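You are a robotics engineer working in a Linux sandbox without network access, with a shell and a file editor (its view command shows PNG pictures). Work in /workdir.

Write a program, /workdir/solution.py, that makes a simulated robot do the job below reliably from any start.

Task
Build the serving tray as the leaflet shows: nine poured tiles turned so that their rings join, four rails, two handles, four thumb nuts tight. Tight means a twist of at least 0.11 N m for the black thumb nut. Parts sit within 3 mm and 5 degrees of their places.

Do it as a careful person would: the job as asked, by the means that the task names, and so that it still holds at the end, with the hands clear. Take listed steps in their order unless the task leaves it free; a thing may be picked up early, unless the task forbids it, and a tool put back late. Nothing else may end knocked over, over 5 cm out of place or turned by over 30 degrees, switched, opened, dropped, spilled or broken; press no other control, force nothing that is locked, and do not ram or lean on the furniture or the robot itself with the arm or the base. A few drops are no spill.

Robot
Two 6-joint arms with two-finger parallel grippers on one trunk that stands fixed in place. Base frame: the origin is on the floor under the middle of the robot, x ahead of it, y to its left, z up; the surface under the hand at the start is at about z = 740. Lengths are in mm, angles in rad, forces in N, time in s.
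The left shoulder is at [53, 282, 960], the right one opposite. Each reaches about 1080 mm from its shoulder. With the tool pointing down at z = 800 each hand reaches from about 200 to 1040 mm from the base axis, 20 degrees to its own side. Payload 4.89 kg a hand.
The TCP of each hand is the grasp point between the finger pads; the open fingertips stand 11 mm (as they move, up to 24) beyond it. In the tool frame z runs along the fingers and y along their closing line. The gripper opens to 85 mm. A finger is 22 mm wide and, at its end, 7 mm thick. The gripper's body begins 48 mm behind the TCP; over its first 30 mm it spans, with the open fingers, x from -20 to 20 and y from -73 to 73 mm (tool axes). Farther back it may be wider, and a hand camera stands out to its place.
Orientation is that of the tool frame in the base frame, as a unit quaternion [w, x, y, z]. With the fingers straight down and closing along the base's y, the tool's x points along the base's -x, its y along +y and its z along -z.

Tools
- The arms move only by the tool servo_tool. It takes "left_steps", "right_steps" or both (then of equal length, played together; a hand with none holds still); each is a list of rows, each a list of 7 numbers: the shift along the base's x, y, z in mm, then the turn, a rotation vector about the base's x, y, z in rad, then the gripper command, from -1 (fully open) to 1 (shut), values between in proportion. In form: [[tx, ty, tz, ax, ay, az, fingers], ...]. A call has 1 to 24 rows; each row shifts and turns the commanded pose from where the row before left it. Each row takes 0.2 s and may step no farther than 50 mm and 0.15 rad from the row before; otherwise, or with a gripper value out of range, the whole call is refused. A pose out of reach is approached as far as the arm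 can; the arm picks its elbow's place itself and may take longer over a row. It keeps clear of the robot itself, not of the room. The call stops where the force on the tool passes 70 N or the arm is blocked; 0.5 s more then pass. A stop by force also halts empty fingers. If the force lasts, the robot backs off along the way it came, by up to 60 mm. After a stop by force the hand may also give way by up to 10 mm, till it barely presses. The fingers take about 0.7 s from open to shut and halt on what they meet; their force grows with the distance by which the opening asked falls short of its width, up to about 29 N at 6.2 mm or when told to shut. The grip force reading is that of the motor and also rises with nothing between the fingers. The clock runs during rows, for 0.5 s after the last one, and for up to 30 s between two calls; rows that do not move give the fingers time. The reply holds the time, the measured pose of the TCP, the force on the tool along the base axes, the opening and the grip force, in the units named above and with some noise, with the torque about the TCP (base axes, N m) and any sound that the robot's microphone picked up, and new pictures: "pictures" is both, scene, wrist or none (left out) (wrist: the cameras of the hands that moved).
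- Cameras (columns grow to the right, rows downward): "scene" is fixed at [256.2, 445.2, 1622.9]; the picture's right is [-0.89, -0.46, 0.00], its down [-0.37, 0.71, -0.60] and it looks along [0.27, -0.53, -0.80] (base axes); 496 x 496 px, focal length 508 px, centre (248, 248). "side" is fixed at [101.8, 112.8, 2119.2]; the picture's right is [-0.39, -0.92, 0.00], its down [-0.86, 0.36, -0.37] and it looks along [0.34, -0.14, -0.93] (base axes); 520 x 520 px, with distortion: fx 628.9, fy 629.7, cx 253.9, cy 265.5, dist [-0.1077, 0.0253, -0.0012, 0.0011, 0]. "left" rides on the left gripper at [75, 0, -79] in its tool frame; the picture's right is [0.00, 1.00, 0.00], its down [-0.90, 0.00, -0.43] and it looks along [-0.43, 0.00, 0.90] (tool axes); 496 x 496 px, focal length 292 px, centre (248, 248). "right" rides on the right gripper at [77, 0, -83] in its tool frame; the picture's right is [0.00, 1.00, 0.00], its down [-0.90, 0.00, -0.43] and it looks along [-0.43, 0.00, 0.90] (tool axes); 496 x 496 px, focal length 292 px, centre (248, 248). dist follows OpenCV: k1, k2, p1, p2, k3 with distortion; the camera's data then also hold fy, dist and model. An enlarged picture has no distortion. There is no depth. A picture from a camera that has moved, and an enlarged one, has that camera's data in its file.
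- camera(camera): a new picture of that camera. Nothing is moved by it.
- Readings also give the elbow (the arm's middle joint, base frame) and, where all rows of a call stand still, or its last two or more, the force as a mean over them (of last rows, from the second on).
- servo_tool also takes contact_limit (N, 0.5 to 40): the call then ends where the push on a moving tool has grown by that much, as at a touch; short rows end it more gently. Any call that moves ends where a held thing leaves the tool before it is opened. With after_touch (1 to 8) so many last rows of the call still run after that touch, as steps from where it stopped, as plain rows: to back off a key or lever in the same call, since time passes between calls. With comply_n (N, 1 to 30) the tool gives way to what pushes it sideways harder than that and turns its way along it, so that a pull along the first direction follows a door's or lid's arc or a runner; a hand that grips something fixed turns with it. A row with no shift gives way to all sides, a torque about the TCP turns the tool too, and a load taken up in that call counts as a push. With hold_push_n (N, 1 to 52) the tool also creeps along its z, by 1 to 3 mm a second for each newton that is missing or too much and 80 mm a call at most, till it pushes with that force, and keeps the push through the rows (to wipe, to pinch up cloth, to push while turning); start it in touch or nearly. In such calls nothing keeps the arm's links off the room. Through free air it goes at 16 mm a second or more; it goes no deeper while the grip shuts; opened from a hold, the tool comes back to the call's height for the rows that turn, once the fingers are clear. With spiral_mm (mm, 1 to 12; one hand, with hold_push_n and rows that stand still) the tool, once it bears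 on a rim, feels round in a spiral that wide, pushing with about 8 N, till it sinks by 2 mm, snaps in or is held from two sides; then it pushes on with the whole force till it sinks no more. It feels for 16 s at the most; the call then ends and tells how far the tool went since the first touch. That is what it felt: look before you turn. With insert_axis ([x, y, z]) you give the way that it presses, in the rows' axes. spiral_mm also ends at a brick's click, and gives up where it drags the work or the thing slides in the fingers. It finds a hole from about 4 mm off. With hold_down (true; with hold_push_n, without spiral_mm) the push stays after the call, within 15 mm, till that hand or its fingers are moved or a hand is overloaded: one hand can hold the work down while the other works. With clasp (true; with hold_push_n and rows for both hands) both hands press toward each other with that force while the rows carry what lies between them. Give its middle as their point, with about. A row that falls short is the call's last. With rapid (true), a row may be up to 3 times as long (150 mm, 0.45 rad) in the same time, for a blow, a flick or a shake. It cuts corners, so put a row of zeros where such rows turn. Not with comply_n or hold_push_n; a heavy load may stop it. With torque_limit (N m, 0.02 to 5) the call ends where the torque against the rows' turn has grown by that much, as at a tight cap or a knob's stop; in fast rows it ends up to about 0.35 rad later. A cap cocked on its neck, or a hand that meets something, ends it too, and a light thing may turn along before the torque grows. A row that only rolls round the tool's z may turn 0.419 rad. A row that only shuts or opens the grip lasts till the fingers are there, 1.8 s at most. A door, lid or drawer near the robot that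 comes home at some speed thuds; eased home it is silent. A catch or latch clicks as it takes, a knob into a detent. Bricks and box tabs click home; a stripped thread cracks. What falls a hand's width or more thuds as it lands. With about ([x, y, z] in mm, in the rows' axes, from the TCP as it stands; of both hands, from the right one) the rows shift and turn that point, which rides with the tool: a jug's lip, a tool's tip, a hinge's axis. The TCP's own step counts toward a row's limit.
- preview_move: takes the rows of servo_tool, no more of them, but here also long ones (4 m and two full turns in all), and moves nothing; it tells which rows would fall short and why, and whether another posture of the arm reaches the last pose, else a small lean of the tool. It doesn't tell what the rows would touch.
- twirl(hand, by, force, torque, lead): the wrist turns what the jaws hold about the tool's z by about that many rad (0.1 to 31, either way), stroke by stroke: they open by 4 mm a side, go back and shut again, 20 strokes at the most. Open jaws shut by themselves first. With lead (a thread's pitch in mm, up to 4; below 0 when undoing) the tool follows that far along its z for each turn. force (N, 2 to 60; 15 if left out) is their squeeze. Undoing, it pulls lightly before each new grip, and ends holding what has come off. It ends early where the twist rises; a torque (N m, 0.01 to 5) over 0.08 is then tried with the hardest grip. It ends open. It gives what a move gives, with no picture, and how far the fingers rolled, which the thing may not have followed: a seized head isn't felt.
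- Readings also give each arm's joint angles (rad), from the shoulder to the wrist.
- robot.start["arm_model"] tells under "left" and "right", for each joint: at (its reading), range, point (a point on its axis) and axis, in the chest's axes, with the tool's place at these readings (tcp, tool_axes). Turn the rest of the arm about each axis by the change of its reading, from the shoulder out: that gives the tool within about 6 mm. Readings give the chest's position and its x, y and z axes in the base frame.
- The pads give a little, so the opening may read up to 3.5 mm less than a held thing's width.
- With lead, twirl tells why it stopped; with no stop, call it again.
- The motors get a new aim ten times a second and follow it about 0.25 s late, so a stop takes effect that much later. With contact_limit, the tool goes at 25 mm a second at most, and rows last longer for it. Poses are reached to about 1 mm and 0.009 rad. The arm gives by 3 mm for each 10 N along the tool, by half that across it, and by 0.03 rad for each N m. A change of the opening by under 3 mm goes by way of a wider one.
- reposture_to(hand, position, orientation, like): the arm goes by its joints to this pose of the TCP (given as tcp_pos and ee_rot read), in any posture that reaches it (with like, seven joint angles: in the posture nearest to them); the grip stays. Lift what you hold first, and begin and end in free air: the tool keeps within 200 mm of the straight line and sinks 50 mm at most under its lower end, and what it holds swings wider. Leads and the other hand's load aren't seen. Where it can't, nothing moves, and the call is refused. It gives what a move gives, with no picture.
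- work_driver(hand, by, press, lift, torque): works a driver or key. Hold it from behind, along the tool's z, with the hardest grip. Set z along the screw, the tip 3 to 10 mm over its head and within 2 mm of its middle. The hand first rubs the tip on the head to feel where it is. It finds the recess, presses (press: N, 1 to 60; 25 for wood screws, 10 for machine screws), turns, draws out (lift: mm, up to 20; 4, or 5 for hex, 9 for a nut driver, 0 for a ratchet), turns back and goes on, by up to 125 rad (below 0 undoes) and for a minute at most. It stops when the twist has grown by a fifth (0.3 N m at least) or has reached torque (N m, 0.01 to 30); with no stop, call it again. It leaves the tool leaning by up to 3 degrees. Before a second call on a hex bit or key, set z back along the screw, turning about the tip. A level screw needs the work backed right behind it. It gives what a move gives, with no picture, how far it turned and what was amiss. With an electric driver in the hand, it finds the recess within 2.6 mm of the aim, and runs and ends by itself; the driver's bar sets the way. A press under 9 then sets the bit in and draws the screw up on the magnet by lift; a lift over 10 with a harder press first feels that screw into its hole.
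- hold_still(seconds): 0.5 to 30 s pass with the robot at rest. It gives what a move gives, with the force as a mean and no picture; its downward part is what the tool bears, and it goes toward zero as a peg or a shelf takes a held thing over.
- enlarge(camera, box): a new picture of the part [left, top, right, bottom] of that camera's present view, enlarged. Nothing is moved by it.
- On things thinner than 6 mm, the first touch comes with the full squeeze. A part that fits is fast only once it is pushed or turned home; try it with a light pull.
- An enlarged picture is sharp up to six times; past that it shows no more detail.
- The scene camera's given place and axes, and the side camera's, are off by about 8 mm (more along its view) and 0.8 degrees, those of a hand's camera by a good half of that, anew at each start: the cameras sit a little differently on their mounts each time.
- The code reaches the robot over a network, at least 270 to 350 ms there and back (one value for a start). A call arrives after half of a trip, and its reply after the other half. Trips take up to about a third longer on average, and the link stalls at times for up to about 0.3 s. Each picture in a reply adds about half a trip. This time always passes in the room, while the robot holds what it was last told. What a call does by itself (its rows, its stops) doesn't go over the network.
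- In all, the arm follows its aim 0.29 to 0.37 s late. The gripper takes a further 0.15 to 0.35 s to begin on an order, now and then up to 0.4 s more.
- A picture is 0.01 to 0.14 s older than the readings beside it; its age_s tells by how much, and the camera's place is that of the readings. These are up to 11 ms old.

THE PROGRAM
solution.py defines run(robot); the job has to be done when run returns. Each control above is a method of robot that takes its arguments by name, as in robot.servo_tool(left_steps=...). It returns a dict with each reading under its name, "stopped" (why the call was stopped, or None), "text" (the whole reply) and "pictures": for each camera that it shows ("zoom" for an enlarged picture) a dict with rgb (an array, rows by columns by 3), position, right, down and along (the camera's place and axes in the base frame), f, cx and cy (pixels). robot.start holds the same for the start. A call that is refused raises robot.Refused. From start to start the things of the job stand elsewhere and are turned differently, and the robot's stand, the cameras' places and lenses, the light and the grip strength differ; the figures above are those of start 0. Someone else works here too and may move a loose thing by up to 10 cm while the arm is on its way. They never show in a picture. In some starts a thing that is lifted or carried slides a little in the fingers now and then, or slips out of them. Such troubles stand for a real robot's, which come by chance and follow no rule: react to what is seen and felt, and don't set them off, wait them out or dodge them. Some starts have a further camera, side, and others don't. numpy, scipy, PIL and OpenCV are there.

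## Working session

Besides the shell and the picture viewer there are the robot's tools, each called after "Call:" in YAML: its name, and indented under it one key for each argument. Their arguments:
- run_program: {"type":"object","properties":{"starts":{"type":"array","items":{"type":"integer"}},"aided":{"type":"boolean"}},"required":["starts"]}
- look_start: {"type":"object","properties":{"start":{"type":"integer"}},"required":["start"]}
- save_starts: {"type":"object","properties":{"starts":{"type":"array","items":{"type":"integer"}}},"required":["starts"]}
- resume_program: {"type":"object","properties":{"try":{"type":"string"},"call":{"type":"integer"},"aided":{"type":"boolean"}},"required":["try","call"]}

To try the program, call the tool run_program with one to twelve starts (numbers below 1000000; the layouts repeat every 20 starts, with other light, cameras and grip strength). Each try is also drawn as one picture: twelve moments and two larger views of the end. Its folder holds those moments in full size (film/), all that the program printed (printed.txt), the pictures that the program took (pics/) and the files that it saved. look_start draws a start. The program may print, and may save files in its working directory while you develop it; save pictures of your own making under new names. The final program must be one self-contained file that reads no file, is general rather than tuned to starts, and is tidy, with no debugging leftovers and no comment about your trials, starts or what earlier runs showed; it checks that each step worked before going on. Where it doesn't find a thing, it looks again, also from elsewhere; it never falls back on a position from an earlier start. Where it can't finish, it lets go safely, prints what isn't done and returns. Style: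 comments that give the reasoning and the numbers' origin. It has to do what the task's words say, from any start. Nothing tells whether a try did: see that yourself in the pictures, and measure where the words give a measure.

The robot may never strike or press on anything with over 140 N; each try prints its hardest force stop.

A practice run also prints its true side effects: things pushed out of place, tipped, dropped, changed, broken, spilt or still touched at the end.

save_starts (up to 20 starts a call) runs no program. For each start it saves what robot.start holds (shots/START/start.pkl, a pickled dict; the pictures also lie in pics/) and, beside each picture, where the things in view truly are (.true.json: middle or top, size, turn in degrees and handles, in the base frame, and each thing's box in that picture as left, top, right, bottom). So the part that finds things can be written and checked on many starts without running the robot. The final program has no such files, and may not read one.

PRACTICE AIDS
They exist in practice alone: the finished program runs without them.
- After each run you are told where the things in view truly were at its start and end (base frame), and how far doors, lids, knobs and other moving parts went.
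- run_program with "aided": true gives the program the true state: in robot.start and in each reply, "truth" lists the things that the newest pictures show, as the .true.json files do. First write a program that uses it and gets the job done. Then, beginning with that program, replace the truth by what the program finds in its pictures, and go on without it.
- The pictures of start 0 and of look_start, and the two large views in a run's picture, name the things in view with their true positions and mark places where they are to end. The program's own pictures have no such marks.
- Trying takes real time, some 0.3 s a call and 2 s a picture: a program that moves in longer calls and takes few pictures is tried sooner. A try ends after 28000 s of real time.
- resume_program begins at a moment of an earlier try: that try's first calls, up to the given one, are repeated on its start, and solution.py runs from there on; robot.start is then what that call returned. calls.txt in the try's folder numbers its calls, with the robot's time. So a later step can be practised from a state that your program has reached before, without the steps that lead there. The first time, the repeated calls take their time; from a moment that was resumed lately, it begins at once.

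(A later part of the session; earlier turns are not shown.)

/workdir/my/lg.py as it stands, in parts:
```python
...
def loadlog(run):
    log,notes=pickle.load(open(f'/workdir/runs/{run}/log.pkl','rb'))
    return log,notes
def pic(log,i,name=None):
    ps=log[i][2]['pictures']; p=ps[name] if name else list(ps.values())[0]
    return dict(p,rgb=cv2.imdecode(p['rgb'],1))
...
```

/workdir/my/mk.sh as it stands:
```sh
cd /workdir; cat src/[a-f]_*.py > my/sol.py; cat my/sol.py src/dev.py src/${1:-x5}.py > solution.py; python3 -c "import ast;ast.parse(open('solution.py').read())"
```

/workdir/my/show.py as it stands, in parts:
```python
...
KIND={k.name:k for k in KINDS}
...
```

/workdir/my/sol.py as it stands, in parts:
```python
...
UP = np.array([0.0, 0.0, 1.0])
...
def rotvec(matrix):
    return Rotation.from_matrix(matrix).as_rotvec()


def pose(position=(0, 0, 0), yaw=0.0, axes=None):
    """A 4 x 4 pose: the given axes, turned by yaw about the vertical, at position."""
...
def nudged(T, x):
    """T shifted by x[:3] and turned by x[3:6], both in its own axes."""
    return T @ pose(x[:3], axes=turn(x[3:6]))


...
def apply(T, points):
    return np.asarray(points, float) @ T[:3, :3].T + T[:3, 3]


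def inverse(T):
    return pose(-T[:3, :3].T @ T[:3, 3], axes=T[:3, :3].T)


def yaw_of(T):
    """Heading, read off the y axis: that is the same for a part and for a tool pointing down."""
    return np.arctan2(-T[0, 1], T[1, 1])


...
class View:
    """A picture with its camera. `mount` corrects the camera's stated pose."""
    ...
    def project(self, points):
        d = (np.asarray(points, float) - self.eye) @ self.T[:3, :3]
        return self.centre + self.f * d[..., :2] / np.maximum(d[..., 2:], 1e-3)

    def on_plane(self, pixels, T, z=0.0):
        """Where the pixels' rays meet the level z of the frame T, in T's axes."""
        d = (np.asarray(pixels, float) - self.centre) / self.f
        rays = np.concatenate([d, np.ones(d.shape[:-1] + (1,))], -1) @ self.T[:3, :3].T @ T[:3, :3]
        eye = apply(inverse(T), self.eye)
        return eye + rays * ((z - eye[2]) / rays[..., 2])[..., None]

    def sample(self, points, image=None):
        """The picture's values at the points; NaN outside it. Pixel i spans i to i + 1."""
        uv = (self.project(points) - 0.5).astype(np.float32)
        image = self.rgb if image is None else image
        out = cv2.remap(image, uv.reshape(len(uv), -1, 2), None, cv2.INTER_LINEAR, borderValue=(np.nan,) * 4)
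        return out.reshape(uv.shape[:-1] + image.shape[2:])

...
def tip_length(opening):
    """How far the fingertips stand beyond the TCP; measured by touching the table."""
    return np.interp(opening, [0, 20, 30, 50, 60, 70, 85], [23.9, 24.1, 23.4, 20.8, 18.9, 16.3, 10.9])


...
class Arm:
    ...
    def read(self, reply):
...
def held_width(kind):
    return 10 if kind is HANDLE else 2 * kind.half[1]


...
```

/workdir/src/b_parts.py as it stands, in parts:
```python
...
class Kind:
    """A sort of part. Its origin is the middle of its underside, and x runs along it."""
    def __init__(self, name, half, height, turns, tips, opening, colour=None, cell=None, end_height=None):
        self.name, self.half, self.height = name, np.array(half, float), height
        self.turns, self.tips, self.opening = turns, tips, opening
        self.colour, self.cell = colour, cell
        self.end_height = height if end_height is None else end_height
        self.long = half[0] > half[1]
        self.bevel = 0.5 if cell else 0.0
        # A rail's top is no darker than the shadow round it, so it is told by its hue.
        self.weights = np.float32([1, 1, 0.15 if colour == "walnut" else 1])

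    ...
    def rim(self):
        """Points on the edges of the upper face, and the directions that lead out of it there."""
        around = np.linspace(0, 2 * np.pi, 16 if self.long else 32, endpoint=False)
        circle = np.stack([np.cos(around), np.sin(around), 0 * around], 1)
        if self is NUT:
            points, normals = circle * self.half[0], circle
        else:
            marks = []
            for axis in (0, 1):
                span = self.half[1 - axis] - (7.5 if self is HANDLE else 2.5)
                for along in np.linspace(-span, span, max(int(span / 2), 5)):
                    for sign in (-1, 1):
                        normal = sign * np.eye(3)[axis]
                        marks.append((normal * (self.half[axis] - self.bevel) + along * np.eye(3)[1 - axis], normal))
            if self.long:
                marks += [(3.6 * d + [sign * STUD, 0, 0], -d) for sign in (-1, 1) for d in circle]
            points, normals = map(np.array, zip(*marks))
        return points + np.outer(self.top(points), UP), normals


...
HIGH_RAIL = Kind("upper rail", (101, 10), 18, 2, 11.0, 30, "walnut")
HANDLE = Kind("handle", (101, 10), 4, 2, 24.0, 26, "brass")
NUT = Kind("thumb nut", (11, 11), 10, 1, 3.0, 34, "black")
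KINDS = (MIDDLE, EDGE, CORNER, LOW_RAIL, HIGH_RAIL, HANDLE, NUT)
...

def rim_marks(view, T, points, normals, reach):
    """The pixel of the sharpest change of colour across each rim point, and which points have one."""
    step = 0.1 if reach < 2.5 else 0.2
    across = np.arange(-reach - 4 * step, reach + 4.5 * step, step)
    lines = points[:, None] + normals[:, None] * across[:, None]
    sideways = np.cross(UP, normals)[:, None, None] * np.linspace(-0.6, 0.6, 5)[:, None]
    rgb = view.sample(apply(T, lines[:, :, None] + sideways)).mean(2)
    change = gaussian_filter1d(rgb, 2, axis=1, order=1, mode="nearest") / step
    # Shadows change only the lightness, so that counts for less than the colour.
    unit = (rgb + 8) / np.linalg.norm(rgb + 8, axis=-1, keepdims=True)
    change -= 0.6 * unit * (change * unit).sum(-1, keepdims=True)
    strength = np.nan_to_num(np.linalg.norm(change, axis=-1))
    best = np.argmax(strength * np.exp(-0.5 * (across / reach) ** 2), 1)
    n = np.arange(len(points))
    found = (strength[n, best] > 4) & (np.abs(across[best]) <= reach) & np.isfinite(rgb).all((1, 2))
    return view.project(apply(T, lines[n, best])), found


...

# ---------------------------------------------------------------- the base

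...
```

View /workdir/my/o.png

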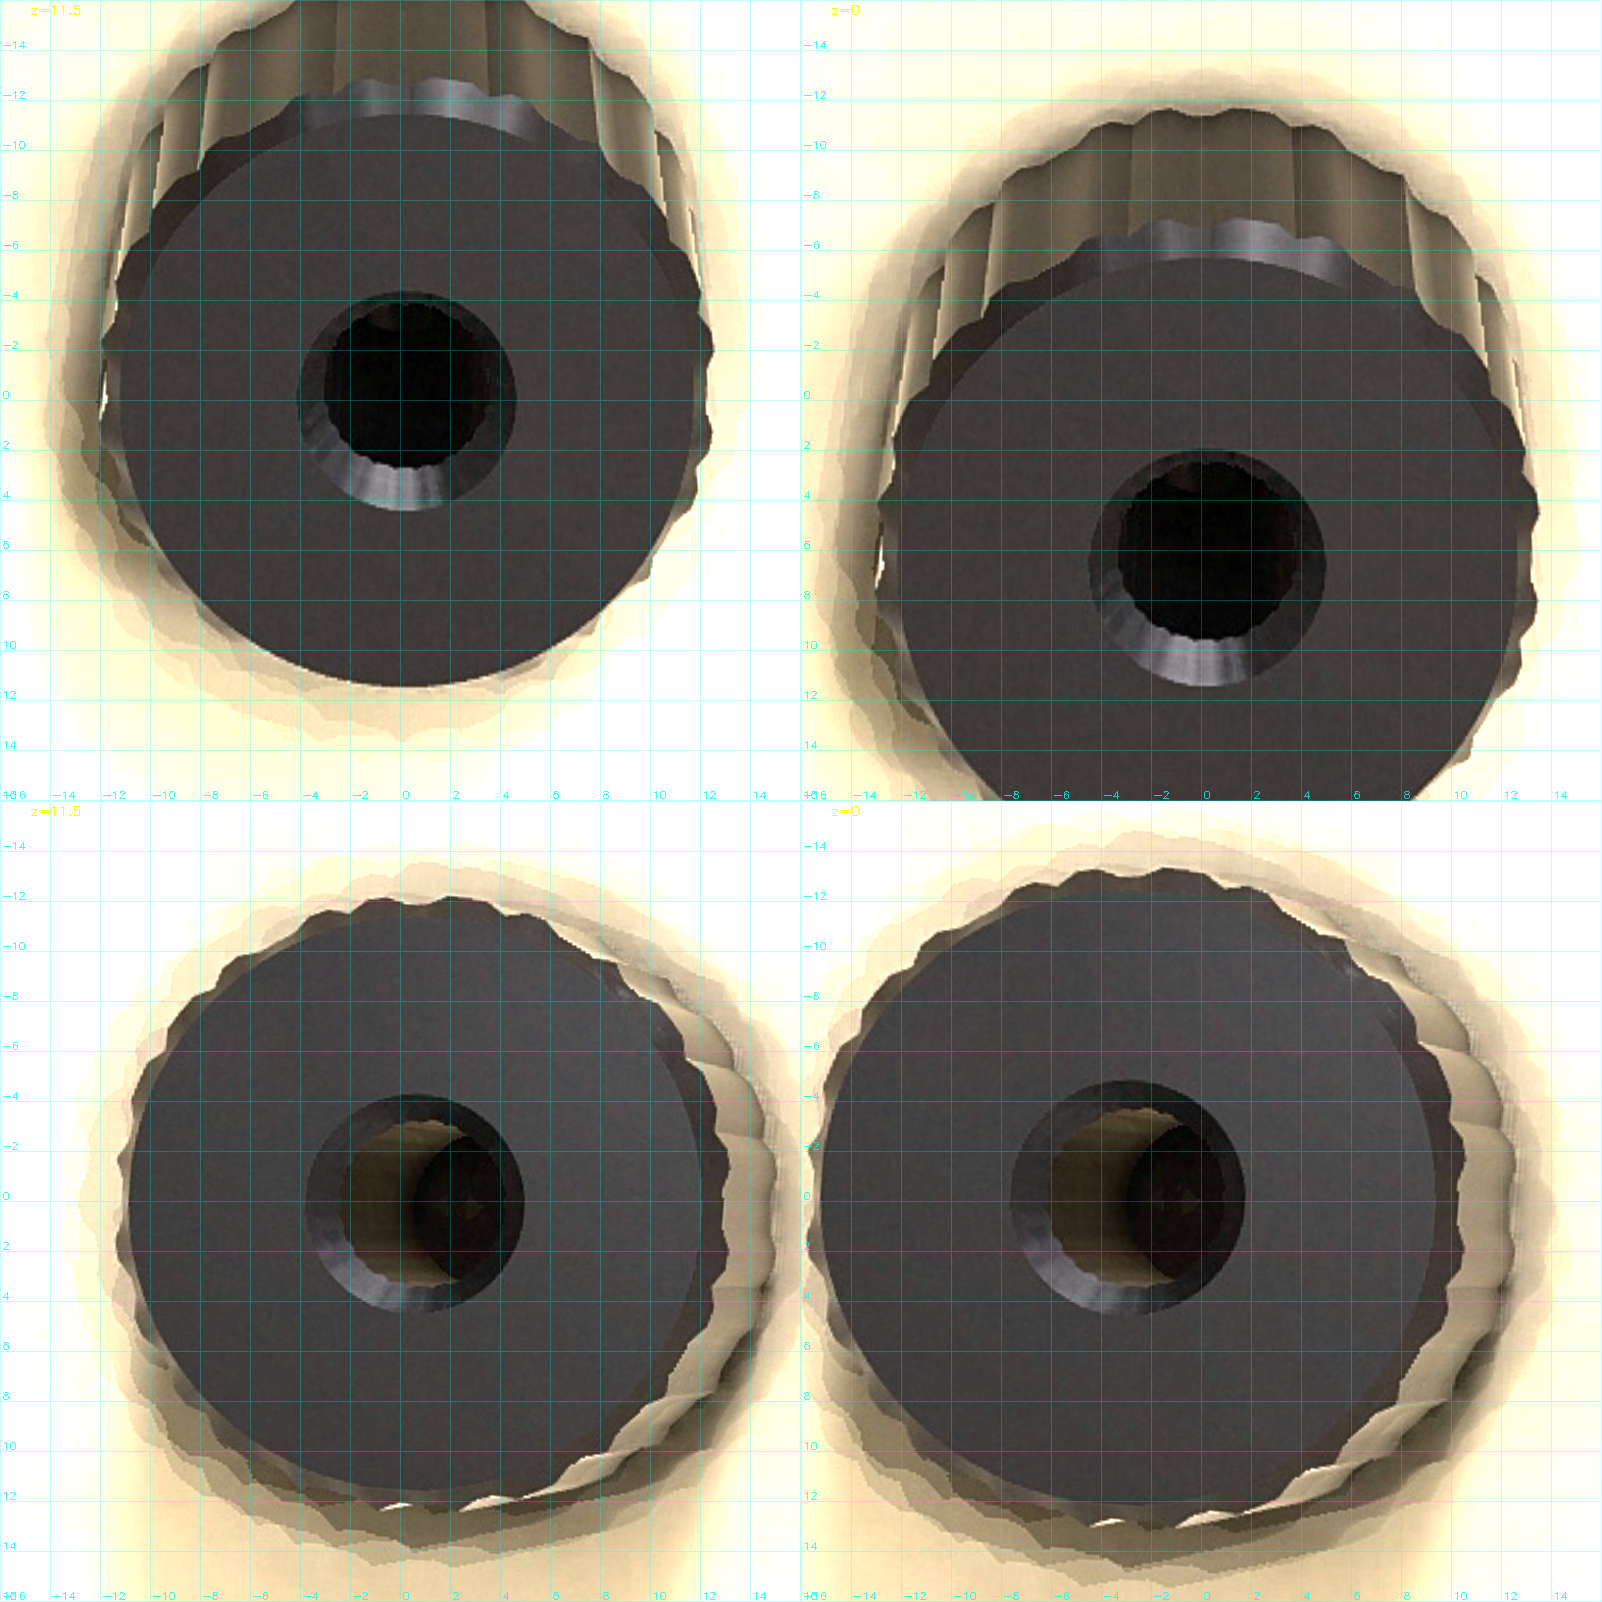

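```bash
cd /workdir && python3 - <<'EOF'
s=open('src/b_parts.py').read()
a=s.index('def rim_marks'); b=s.index('# ---------------------------------------------------------------- the base')
s=s[:a]+'''def edge_profiles(view, T, rim, across):
    """How clear an edge there is, from 0 to 1, along a short line across each rim point."""
    points, normals = rim
    lines = points[:, None] + normals[:, None] * across[:, None]
    sideways = np.cross(UP, normals)[:, None, None] * np.linspace(-0.4, 0.4, 5)[:, None]
    colour = np.log(view.sample(apply(T, lines[:, :, None] + sideways)).mean(2) + 20)
    pixel = np.linalg.norm(view.eye - T[:3, 3]) / view.f
    width = max(1.5, 0.6 * pixel / (across[1] - across[0]))
    step = gaussian_filter1d(colour, width, axis=1, order=1, mode="nearest") * 2.5 * width
    # Shadows change only the lightness, so that counts for less than the colour.
    size = np.nan_to_num(np.linalg.norm(step - 0.6 * step.mean(-1, keepdims=True), axis=-1))
    return size / (0.5 * size + 0.5 * size.max(1, keepdims=True) + 0.05)


def fit_rim(views, T, rim, spread, reach=3.0, pivot=None):
    """Moves T so that the rim lies on edges. `spread` is how far it may be off along and about the pivot's axes.

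    Returns the pose and the share of the rim points in view that have an edge right there.
    """
    points, normals = rim
    pivot = T if pivot is None else pivot
    relative, x, chance = inverse(pivot) @ T, np.zeros(6), np.random.default_rng(0)
    scatter = np.eye(6)
    for span in (reach, np.sqrt(reach), 1.0):
        across = np.linspace(-1.3 * span, 1.3 * span, 27 + 2 * int(3 * span))
        here, *near = [nudged(pivot, (x + dx) * spread) @ relative for dx in [np.zeros(6), *0.01 * np.eye(6)]]
        profiles, slopes = [], []
        for view in views:
            seen = np.isfinite(view.sample(apply(here, points))[:, 0])
            profiles.append(edge_profiles(view, here, rim, across)[seen])
            moved = [view.on_plane(view.project(apply(other, points)), here, points[:, 2]) for other in near]
            slopes.append(100 * ((np.array(moved) - points) * normals).sum(-1)[:, seen])
        profiles, slopes = np.vstack(profiles), np.hstack(slopes)
        if len(profiles) < 12:
            return T, 0.0

        def clarity(steps):
            column = (steps @ slopes - across[0]) / (across[1] - across[0])
            return map_coordinates(profiles, [np.indices(column.shape)[1], column], order=1)

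        # Random trials are drawn ever closer round the best ones; single edges would mislead a local search.
        step = np.zeros(6)
        for count in (3000,) + (500,) * 6:
            trials = chance.multivariate_normal(step, scatter, count)
            best = trials[np.argsort(0.005 * ((x + trials) ** 2).sum(1) - clarity(trials).mean(1))[:30]]
            step, scatter = best.mean(0), 1.5 * np.cov(best.T)
        x = x + step
        scatter = np.linalg.inv(np.eye(6) + slopes @ slopes.T / len(profiles) / (0.2 * span) ** 2)
    return nudged(pivot, x * spread) @ relative, (clarity(step[None]) > 0.4).mean()


'''+s[b:]
s=s.replace('self.bevel = 0.5 if cell else 0.0','self.bevel = 0.38 if cell else 0.15 if colour == "walnut" else 0.0')
s=s.replace('''            points, normals = circle * self.half[0], circle
''','''            points, normals = np.r_[11.4 * circle, 4.35 * circle], np.r_[circle, circle]
''').replace('3.6 * d','3.5 * d')
s=s.replace('HANDLE = Kind("handle", (101, 10), 4,','HANDLE = Kind("handle", (101, 10), 3,').replace('NUT = Kind("thumb nut", (11, 11), 10,','NUT = Kind("thumb nut", (12, 12), 11,')
open('src/b_parts.py','w').write(s)
EOF
sh my/mk.sh; cat > my/t1.py <<'EOF'
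from show import *
import time
for run in sys.argv[1:]:
  log,notes=loadlog(run)
  for n in notes:
    if n[0] not in('hover','held','stud'): continue
    v=View(pic(log,n[2]),n[5]); kind=KIND[n[3]]; t=time.time()
    if n[0]=='hover':
        T,g=fit_rim([v],n[6],kind.rim(),np.array([2.5,2.5,0.01,1e-4,1e-4,2.5/kind.half[0]/1.5]),6); d=inverse(n[6])@T; Tw=T; first=True
        print(f'\n{n[2]} {n[3]:12s}',d[:2,3],f'{np.degrees(yaw_of(d)):.1f} g{g:.2f} t{time.time()-t:.1f}',end=' | ')
    elif n[0]=='held':
        if first:
            held=inverse(n[4])@Tw; held[1,3]=0; held[:3,:3]=(inverse(n[4])@n[6])[:3,:3]; first=False
        pivot=n[4]@pose([0,0,tip_length(held_width(kind))-3]); T0=n[4]@held
        fit,g=fit_rim([v],T0,kind.rim(),np.array([3,0.5,2,0.02 if kind is HANDLE else .004,0.03 if kind.long else 0.08,0.003]),6,pivot)
        d=inverse(pivot)@fit@inverse(T0)@pivot
        print(d[:3,3],np.degrees(rotvec(d[:3,:3])).round(1),f'g{g:.2f}',end=' | ')
    elif 0:
        pass
EOF
python3 my/t1.py 011_start41 011_start45 010_start0
```

```text
52 middle tile  [0.08 0.73] -1.2 g0.84 t0.1 | [-0.33 -0.97  0.17] [-0.1  1.1  0.1] g0.86 | [ 1.22 -0.87 -0.16] [-0.1  0.1 -0.1] g0.84 | 
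66 edge tile    [-0.63 -0.2 ] -1.9 g0.95 t0.1 | [-0.62 -0.97  1.15] [ 0.2 -0.9 -0.1] g0.98 | [-0.52 -0.86  0.57] [ 0.1 -0.9 -0.1] g0.98 | 
87 edge tile    [-0.82 -0.39] -2.1 g0.95 t0.1 | [-0.53 -0.57  0.65] [ 0.1 -0.1 -0.1] g0.98 | [ 2.17 -0.48  1.19] [ 0.1 -8.7 -0. ] g0.86 | 
105 edge tile    [-0.56  0.08] -3.5 g1.00 t0.1 | [-0.94 -0.1   1.37] [ 0.  -1.2 -0.1] g0.91 | [-0.63  0.41  0.62] [-0.  -0.7 -0.1] g0.86 | 
120 edge tile    [-0.08 -0.65] -2.8 g0.91 t0.1 | [-0.76 -0.7   0.86] [-0.1  0.6  0.1] g0.95 | [-0.82 -0.46  0.6 ] [-0.1  0.5  0.1] g0.95 | 
136 corner tile  [ 1.05 -0.15] -0.6 g0.95 t0.1 | [-0.58 -1.    0.77] [-0.1 -0.6  0.1] g0.95 | [-0.24 -0.62  0.58] [-0.2 -0.4  0. ] g0.95 | 
150 corner tile  [0.56 0.81] 0.3 g1.00 t0.1 | [-0.65 -0.82  0.73] [-0.1 -0.4  0. ] g0.95 | [-0.74 -0.78  0.74] [-0.1 -0.6  0. ] g0.89 | 
164 corner tile  [-0.19  0.6 ] -0.8 g0.91 t0.1 | [-0.68  0.34  0.58] [-0.  -0.6 -0.1] g1.00 | [-0.84 -0.78  0.76] [ 0.  -0.1 -0. ] g0.98 | 
179 corner tile  [-0.84  0.26] -0.6 g1.00 t0.1 | [-0.36 -0.08  0.47] [ 0.1 -0.3 -0.1] g0.98 | [ 0.74 -0.89  0.29] [ 0.1 -0.1  0. ] g0.95 | 
199 lower rail   [-0.48  0.37] 0.3 g0.89 t0.2 | [-0.5  -0.94  0.16] [-0.   0.3  0.1] g0.84 | [-1.92 -0.89  0.15] [0.  0.3 0.1] g0.85 | 
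219 lower rail   [-0.57 -0.41] -0.1 g0.85 t0.2 | [-0.12 -1.08  0.02] [0.  0.3 0.1] g0.86 | [-1.12 -0.31  0.18] [0.  0.1 0.1] g0.85 | 
239 upper rail   [0.37 0.71] -0.3 g0.99 t0.2 | [-0.08 -0.59 -0.14] [-0.   0.3  0.1] g0.97 | [-0.15 -0.49 -0.37] [-0.   0.3  0.1] g0.95 | 
258 upper rail   [ 1.28 -0.66] -0.3 g1.00 t0.2 | [-0.1  -0.4  -0.32] [-0.   0.6  0. ] g0.99 | [ 0.05 -0.28 -0.56] [-0.   0.7  0.1] g0.98 | 
275 handle       [ 1.72 -0.88] -0.2 g1.00 t0.2 | [-0.01  0.01  0.45] [ 0.1 -0.1  0.1] g0.88 | [ 0.02 -0.21 -0.31] [0.5 0.4 0.1] g0.88 | 
295 handle       [ 0.1  -0.27] -0.3 g1.00 t0.2 | [ 0.19 -0.07 -0.03] [ 0.2 -0.3  0. ] g0.87 | [-0.69 -0.12 -0.13] [0.3 0.  0.1] g0.87 | 
314 thumb nut    [0.83 0.69] -0.7 g0.83 t0.1 | [ 0.61 -0.24 -0.88] [0.  0.2 0. ] g0.92 | [ 1.13 -0.66 -1.46] [0.1 0.6 0. ] g0.86 | 
335 thumb nut    [0.98 0.57] -0.9 g0.84 t0.1 | [ 0.44 -0.39 -0.74] [-0.   0.1  0. ] g0.86 | [ 0.27 -0.54 -0.6 ] [-0. -0. -0.] g0.80 | 
361 thumb nut    [0.68 0.74] -0.8 g0.81 t0.1 | [ 0.27 -0.15 -0.4 ] [ 0.  -0.1  0. ] g0.86 | [ 0.17 -0.58 -0.33] [-0.  -0.3 -0. ] g0.84 | 
377 thumb nut    [1.05 0.8 ] -0.8 g0.81 t0.1 | [ 0.58 -0.45 -0.86] [-0.1  0.1  0. ] g0.83 | [ 0.82 -0.96 -0.79] [-0.1  0.3 -0. ] g0.92 | 
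52 middle tile  [-0.57  0.59] 0.8 g0.86 t0.1 | [-0.03  0.26  0.06] [ 0.1  0.3 -0.1] g0.89 | [ 0.44  0.35 -0.67] [ 0.2  0.1 -0.3] g0.91 | 
67 edge tile    [-0.67 -1.23] -2.3 g0.98 t0.1 | [-0.36  0.22  0.64] [ 0.1 -0.9 -0.1] g0.98 | [-0.45  0.08  3.05] [ 0.  -1.5 -0.1] g0.98 | 
84 edge tile    [-1.71  1.14] -0.7 g0.95 t0.1 | [-0.45  0.36  0.54] [ 0.  -0.  -0.1] g1.00 | [2.45 0.1  0.97] [ 0.  -8.4 -0. ] g0.89 | 
97 edge tile    [0.46 0.2 ] -2.7 g1.00 t0.1 | [-1.19  0.29  0.55] [-0.1  0.6 -0. ] g1.00 | [0.09 0.21 0.2 ] [ 0.  -0.9 -0. ] g0.98 | 
110 edge tile    [-0.75 -0.94] -3.0 g0.98 t0.1 | [-0.26  0.17  0.47] [ 0.1 -0.8 -0.1] g0.98 | [-0.84  0.51  0.27] [ 0.1 -0.9 -0.1] g0.95 | 
126 corner tile  [1.41 0.73] -0.3 g1.00 t0.1 | [-0.15  0.29  0.17] [-0.   0.1  0. ] g0.98 | [-0.33  0.07 -0.07] [-0.1  0.3  0.1] g0.95 | 
141 corner tile  [-0.2   1.36] -0.4 g1.00 t0.1 | [-0.14  0.34  0.29] [ 0.  -0.2 -0. ] g0.95 | [-0.32  0.15  0.58] [-0.  -0.3 -0.1] g0.98 | 
156 corner tile  [ 1.93 -0.2 ] 0.4 g0.95 t0.1 | [-0.32  0.3   0.34] [ 0.1 -0.3 -0.1] g0.93 | 
48 middle tile  [-0.15  1.24] -2.3 g0.91 t0.1 | [-0.05 -0.18 -0.23] [-0.1  0.1 -0.1] g0.84 | [ 0.34 -0.15 -0.74] [-0.   0.2 -0. ] g0.95 | 
62 edge tile    [ 0.76 -0.62] -2.6 g0.98 t0.1 | [0.04 0.24 0.46] [ 0.1 -0.6 -0.1] g1.00 | [ 0.16 -0.17  0.38] [ 0.1 -0.6 -0.1] g1.00 | 
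83 edge tile    [1.16 0.16] -2.9 g0.98 t0.1 | [-0.98 -0.66  1.67] [-0.2 -1.1  0.3] g0.95 | [2.03 0.06 0.28] [-0.3 -8.   0.4] g0.93 | 
101 edge tile    [ 1.15 -0.86] -3.2 g1.00 t0.1 | [-0.26  0.22  0.38] [-0.1 -0.6 -0. ] g1.00 | [-0.71 -0.59  1.26] [ 0.  -1.6 -0.3] g0.95 | 
115 edge tile    [ 0.74 -0.58] -3.2 g0.98 t0.1 | [-0.51  0.1   0.48] [ 0.1 -0.7 -0.1] g1.00 | [-0.59  0.44  0.45] [ 0.1  0.5 -0.1] g0.98 | 
132 corner tile  [1.41 3.02] -0.0 g1.00 t0.1 | [-0.05 -0.4   0.12] [-0.  0.  0.] g0.95 | [-0.61 -0.11  0.46] [-0.  -0.1  0. ] g0.93 | 
147 corner tile  [3.28 2.57] 0.1 g1.00 t0.1 | [ 0.18 -0.38  0.53] [ 0.  -0.  -0.1] g1.00 | [-0.2  -0.31  0.3 ] [ 0.   0.  -0.1] g1.00 | 
165 corner tile  [2.61 1.09] 0.0 g1.00 t0.1 | [-0.19 -0.35  0.4 ] [ 0.1  0.1 -0.1] g0.95 | 
```

```bash
cd /workdir && ls && ls src my runs && wc -l src/*.py && cat src/a_core.py
```

```text
my
pics
runs
shots
solution.py
src
start0
my:
ba.py
geo.py
he_left.npy
he_right.npy
lg.py
m1.png
m2.png
m3.png
mk.sh
montage.py
o.png
o2.png
show.py
sol.py
sv.py
t1.py
t_find.py
t_find2.py
tex.pkl
tex.py

runs:
001_start0
003_start0
004_start0
005_start0
005_start1
006_start0
007_start0
007_start2
008_start20
008_start21
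008_start22
008_start23
008_start24
008_start25
008_start26
008_start27
008_start28
008_start29
009_start30
009_start31
009_start32
009_start33
009_start34
009_start35
009_start36
009_start37
009_start38
009_start39
010_start0
011_start40
011_start41
011_start42
011_start43
011_start44
011_start45
012_start46
012_start47
012_start48
012_start49
012_start50
012_start51
012_start52
012_start53
012_start54
012_start55
012_start56
012_start57

src:
a_core.py
b_parts.py
c_table.py
d_job.py
dev.py
x1.py
x2.py
x3.py
x4.py
x5.py
x6.py
  267 src/a_core.py
  306 src/b_parts.py
   78 src/c_table.py
  328 src/d_job.py
   23 src/dev.py
   39 src/x1.py
   41 src/x2.py
   24 src/x3.py
   22 src/x4.py
   10 src/x5.py
   27 src/x6.py
 1165 total
import functools

import cv2
import numpy as np
from scipy.ndimage import gaussian_filter1d, map_coordinates
from scipy.optimize import least_squares
from scipy.spatial.transform import Rotation

DOWN = np.diag([-1.0, 1.0, -1.0])
UP = np.array([0.0, 0.0, 1.0])


class Trouble(Exception):
    """A step did not work out."""


# ---------------------------------------------------------------- poses

def turn(vector):
    return Rotation.from_rotvec(vector).as_matrix()


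def rotvec(matrix):
    return Rotation.from_matrix(matrix).as_rotvec()


def pose(position=(0, 0, 0), yaw=0.0, axes=None):
    """A 4 x 4 pose: the given axes, turned by yaw about the vertical, at position."""
    T = np.eye(4)
    T[:2, :2] = [[np.cos(yaw), -np.sin(yaw)], [np.sin(yaw), np.cos(yaw)]]
    if axes is not None:
        T[:3, :3] = T[:3, :3] @ axes
    T[:3, 3] = position
    return T


def nudged(T, x):
    """T shifted by x[:3] and turned by x[3:6], both in its own axes."""
    return T @ pose(x[:3], axes=turn(x[3:6]))


def raised(T, height):
    return pose(UP * height) @ T


def at_height(T, z):
    return raised(T, z - T[2, 3])


def apply(T, points):
    return np.asarray(points, float) @ T[:3, :3].T + T[:3, 3]


def inverse(T):
    return pose(-T[:3, :3].T @ T[:3, 3], axes=T[:3, :3].T)


def yaw_of(T):
    """Heading, read off the y axis: that is the same for a part and for a tool pointing down."""
    return np.arctan2(-T[0, 1], T[1, 1])


def tilt_of(T):
    return np.arccos(min(abs(T[2, 2]), 1.0))


def wrap(angle, period=2 * np.pi):
    return (angle + period / 2) % period - period / 2


def corners(T, half_x, half_y, z=0.0):
    return apply(T, [[sx * half_x, sy * half_y, z] for sx in (-1, 1) for sy in (-1, 1)])


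def plane_points(T, half_x, half_y, step):
    """A raster on the x-y plane of T: rows run along x, columns along y."""
    x = np.arange(-round(half_x / step), round(half_x / step) + 1) * step
    y = np.arange(-round(half_y / step), round(half_y / step) + 1) * step
    return T[:3, 3] + x[:, None, None] * T[:3, 0] + y[:, None] * T[:3, 1]


# ---------------------------------------------------------------- pictures

def tone(rgb):
    """Two colour ratios and the lightness, in logarithms: a colour cast or dim light only shifts them."""
    log = np.log(np.asarray(rgb, np.float32) + 8)
    return np.stack([log[..., 0] - log[..., 1], log[..., 2] - log[..., 1], 0.5 * log.mean(-1)], -1)


class View:
    """A picture with its camera. `mount` corrects the camera's stated pose."""

    def __init__(self, picture, mount=np.zeros(6)):
        self.rgb = np.asarray(picture["rgb"], np.float32)
        self.tones = tone(self.rgb)
        self.f, self.centre = picture["f"], np.array([picture["cx"], picture["cy"]])
        u, _, v = np.linalg.svd(np.stack([picture[k] for k in ("right", "down", "along")], 1))
        self.stated = pose(picture["position"], axes=u @ v)
        self.set_mount(mount)

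    def set_mount(self, mount):
        self.T = nudged(self.stated, mount)
        self.eye = self.T[:3, 3]

    def project(self, points):
        d = (np.asarray(points, float) - self.eye) @ self.T[:3, :3]
        return self.centre + self.f * d[..., :2] / np.maximum(d[..., 2:], 1e-3)

    def on_plane(self, pixels, T, z=0.0):
        """Where the pixels' rays meet the level z of the frame T, in T's axes."""
        d = (np.asarray(pixels, float) - self.centre) / self.f
        rays = np.concatenate([d, np.ones(d.shape[:-1] + (1,))], -1) @ self.T[:3, :3].T @ T[:3, :3]
        eye = apply(inverse(T), self.eye)
        return eye + rays * ((z - eye[2]) / rays[..., 2])[..., None]

    def sample(self, points, image=None):
        """The picture's values at the points; NaN outside it. Pixel i spans i to i + 1."""
        uv = (self.project(points) - 0.5).astype(np.float32)
        image = self.rgb if image is None else image
        out = cv2.remap(image, uv.reshape(len(uv), -1, 2), None, cv2.INTER_LINEAR, borderValue=(np.nan,) * 4)
        return out.reshape(uv.shape[:-1] + image.shape[2:])

    def hide_beyond(self, points):
        """Blanks the rows from the uppermost of these points down, to leave out the fingers."""
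        row = max(int(self.project(points)[:, 1].min()) - 3, 0)
        self.rgb[row:] = self.tones[row:] = np.nan
        return self


# ---------------------------------------------------------------- arms

def tip_length(opening):
    """How far the fingertips stand beyond the TCP; measured by touching the table."""
    return np.interp(opening, [0, 20, 30, 50, 60, 70, 85], [23.9, 24.1, 23.4, 20.8, 18.9, 16.3, 10.9])


def hand_points(opening):
    """Points on the outside of the hand, in the tool's axes: fingers, links, body, camera."""
    tip, inner = tip_length(opening), opening / 2
    boxes = [(11, inner, tip), (11, inner + 7, tip), (11, inner + 12, tip - 18), (14, inner + 24, tip - 40),
             (20, inner / 3 + 59, -48), (20, inner / 3 + 59, -78)]
    points = [[sx * x, sy * y, z] for x, y, z in boxes for sx in (-1, 0, 1) for sy in (-1, 1)]
    around = np.linspace(0, 2 * np.pi, 12, endpoint=False)
    points += [[45 * np.cos(a), 45 * np.sin(a), z] for a in around for z in (-78, -140, -200)]
    points += [[x, y, z] for x in (55, 105) for y in (-24, 24) for z in (-65, -115)]
    return np.array(points)


class Arm:
    """One arm. `T` is the tool's measured pose and `aim` the pose that it is taken to be commanded to."""

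    def __init__(self, robot, name):
        self.robot, self.name = robot, name
        self.side = 1 if name == "left" else -1
        self.mount, self.fingers = np.zeros(6), -1.0
        self.read(robot.start)
        self.aim = self.T
        self.whole = robot.start["pictures"][name]
        self.stated_camera = inverse(self.T) @ View(self.whole).stated
        self.root = np.add(robot.start["chest position"], robot.start["arm_model"][name]["point"][0])

    def read(self, reply):
        w, x, y, z = reply[self.name + "_ee_rot"]
        self.T = pose(reply[self.name + "_tcp_pos"], axes=Rotation.from_quat([x, y, z, w]).as_matrix())
        self.width = reply[self.name + "_grip_width"]
        self.force = np.array(reply.get(self.name + "_mean force", reply[self.name + "_wrist_force"]))
        self.moment = np.array(reply[self.name + "_moment"])
        self.stopped = reply["stopped"]
        return reply

    @property
    def camera(self):
        """The hand camera's pose in the tool's axes."""
        return nudged(self.stated_camera, self.mount)

    def reaches(self, T, spare=0.0):
        """Whether the pose is within the arm's reach, and within the wrist's travel with some to spare."""
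        # From arm_model: the wrist lies 242 mm behind the TCP, 134 mm beside the arm's plane and 100 mm
        # beyond the end of the forearm; upper arm and forearm stretch to 817 mm; the last joint turns 3.05 rad.
        wrist = apply(T, [0, 0, -242]) - self.root
        distance = max(np.hypot(*wrist[:2]), 135.0)
        stretch = np.hypot(np.sqrt(distance ** 2 - 134 ** 2) - 100, wrist[2])
        straight = np.arctan2(wrist[1], wrist[0]) + self.side * np.arcsin(134 / distance)
        yaw = yaw_of(T)
        return 200 < stretch < 800 and abs(yaw - straight) < 2.85 - spare and abs(yaw) < 2.95 - spare

    def rows(self, start, goal, step):
        """Rows for a straight move. The heading never passes 180 degrees, where the wrist ends."""
        spin = yaw_of(goal) - yaw_of(start)
        lean = rotvec(turn(-UP * spin) @ goal[:3, :3] @ start[:3, :3].T)
        shift = goal[:3, 3] - start[:3, 3]
        n = int(max(np.linalg.norm(shift) / step, (abs(spin) + np.linalg.norm(lean)) / 0.145)) + 1
        axes = [turn(UP * spin * i / n) @ turn(lean * i / n) for i in range(n + 1)]
        return [[*map(float, shift / n), *map(float, rotvec(b @ a.T)), self.fingers]
                for a, b in zip(axes, axes[1:])]

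    def move(self, *goals, step=40.0, rest=3, **options):
        """Goes through the poses and comes to rest. Returns False if something stopped it."""
        rows = []
        for start, goal in zip((self.aim,) + goals, goals):
            rows += self.rows(start, goal, step)
        rows += [[0.0] * 6 + [self.fingers]] * rest
        for part in np.array_split(rows, (len(rows) + 23) // 24):
            self.read(self.robot.servo_tool(**{self.name + "_steps": part.tolist()}, **options))
            if self.stopped:
                self.aim = self.T
                return False
        self.aim = goals[-1] if goals else self.aim
        if goals and np.linalg.norm(self.force) < 2:
            # The tool scatters by about 0.5 mm round its aim, so one reading corrects the aim only in part.
            off = inverse(self.aim) @ self.T
            self.aim = nudged(self.aim, 0.4 * np.r_[off[:3, 3], rotvec(off[:3, :3])])
        return True

    def go(self, *goals, **options):
        """A move through free air."""
        if not self.move(*goals, **options):
            raise Trouble(f"the {self.name} arm was stopped: {self.stopped}")

    def set_opening(self, opening):
        self.fingers = float(1 - 2 * opening / 85)

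    def grip(self, opening):
        self.set_opening(opening)
        self.move(rest=4)

    def settle(self, goal, points, tolerance, tries=8):
        """Brings the points (in the tool's axes) to where the goal puts them. Returns how far off they stay."""
        for i in range(tries + 1):
            error = apply(self.T, points) - apply(goal, points)
            off = max(np.hypot(error[:, 0], error[:, 1]).max(), np.abs(error[:, 2]).max() / 2)
            if off < tolerance or i == tries:
                return off
            # Steps under 1 mm or 0.008 rad may be ignored, so a correction goes by way of a larger one.
            twisted = np.linalg.norm(error - error.mean(0), axis=1).max() > 0.6 * tolerance
            self.go(raised(nudged(goal, [0, 0, 0, 0, 0, 0.012 * twisted]), 1.5), goal, rest=2)

    def look(self, points=None):
        """A picture from the hand camera, enlarged to just hold the points if there are any."""
        if points is None:
            return View(self.robot.camera(camera=self.name)["pictures"][self.name], self.mount)
        size = len(self.whole["rgb"])
        d = apply(inverse(self.T @ self.camera), points).reshape(-1, 3)
        uv = np.clip([self.whole["cx"], self.whole["cy"]] + self.whole["f"] * d[:, :2] / d[:, 2:], 0, size)
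        half = int(np.clip(np.ptp(uv, axis=0).max() / 2 + 2, size / 12 + 1, size / 2))
        if half > 0.42 * size:
            return self.look()
        u, v = np.clip((uv.min(0) + uv.max(0)) / 2, half, size - half).astype(int).tolist()
        reply = self.robot.enlarge(camera=self.name, box=[u - half, v - half, u + half, v + half])
        return View(reply["pictures"]["zoom"], self.mount)

    def look_around(self):
        """The whole picture, down to the fingertips."""
        return self.look().hide_beyond(corners(self.T, 12, self.width / 2, tip_length(self.width)))

    def facing(self, point, distance, yaw=0.0, pitch=0.0, roll=0.0, row=-0.25, column=0.0):
        """The tool pose that shows the point from that distance, above the fingers in the picture."""
        T = pose(yaw=yaw, axes=turn([0, pitch, 0]) @ turn([roll, 0, 0]) @ DOWN)
        ray = np.array([column, row, 1]) / np.linalg.norm([column, row, 1])
        T[:3, 3] = point - apply(T @ self.camera, ray * distance)
        return T

    def over(self, point, height, yaw=0.0):
        """The pose with the tool pointing down and the camera straight above the point."""
        T = pose(yaw=yaw, axes=DOWN)
        T[:3, 3] = point + UP * height - apply(T, self.camera[:3, 3])
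        return T
```

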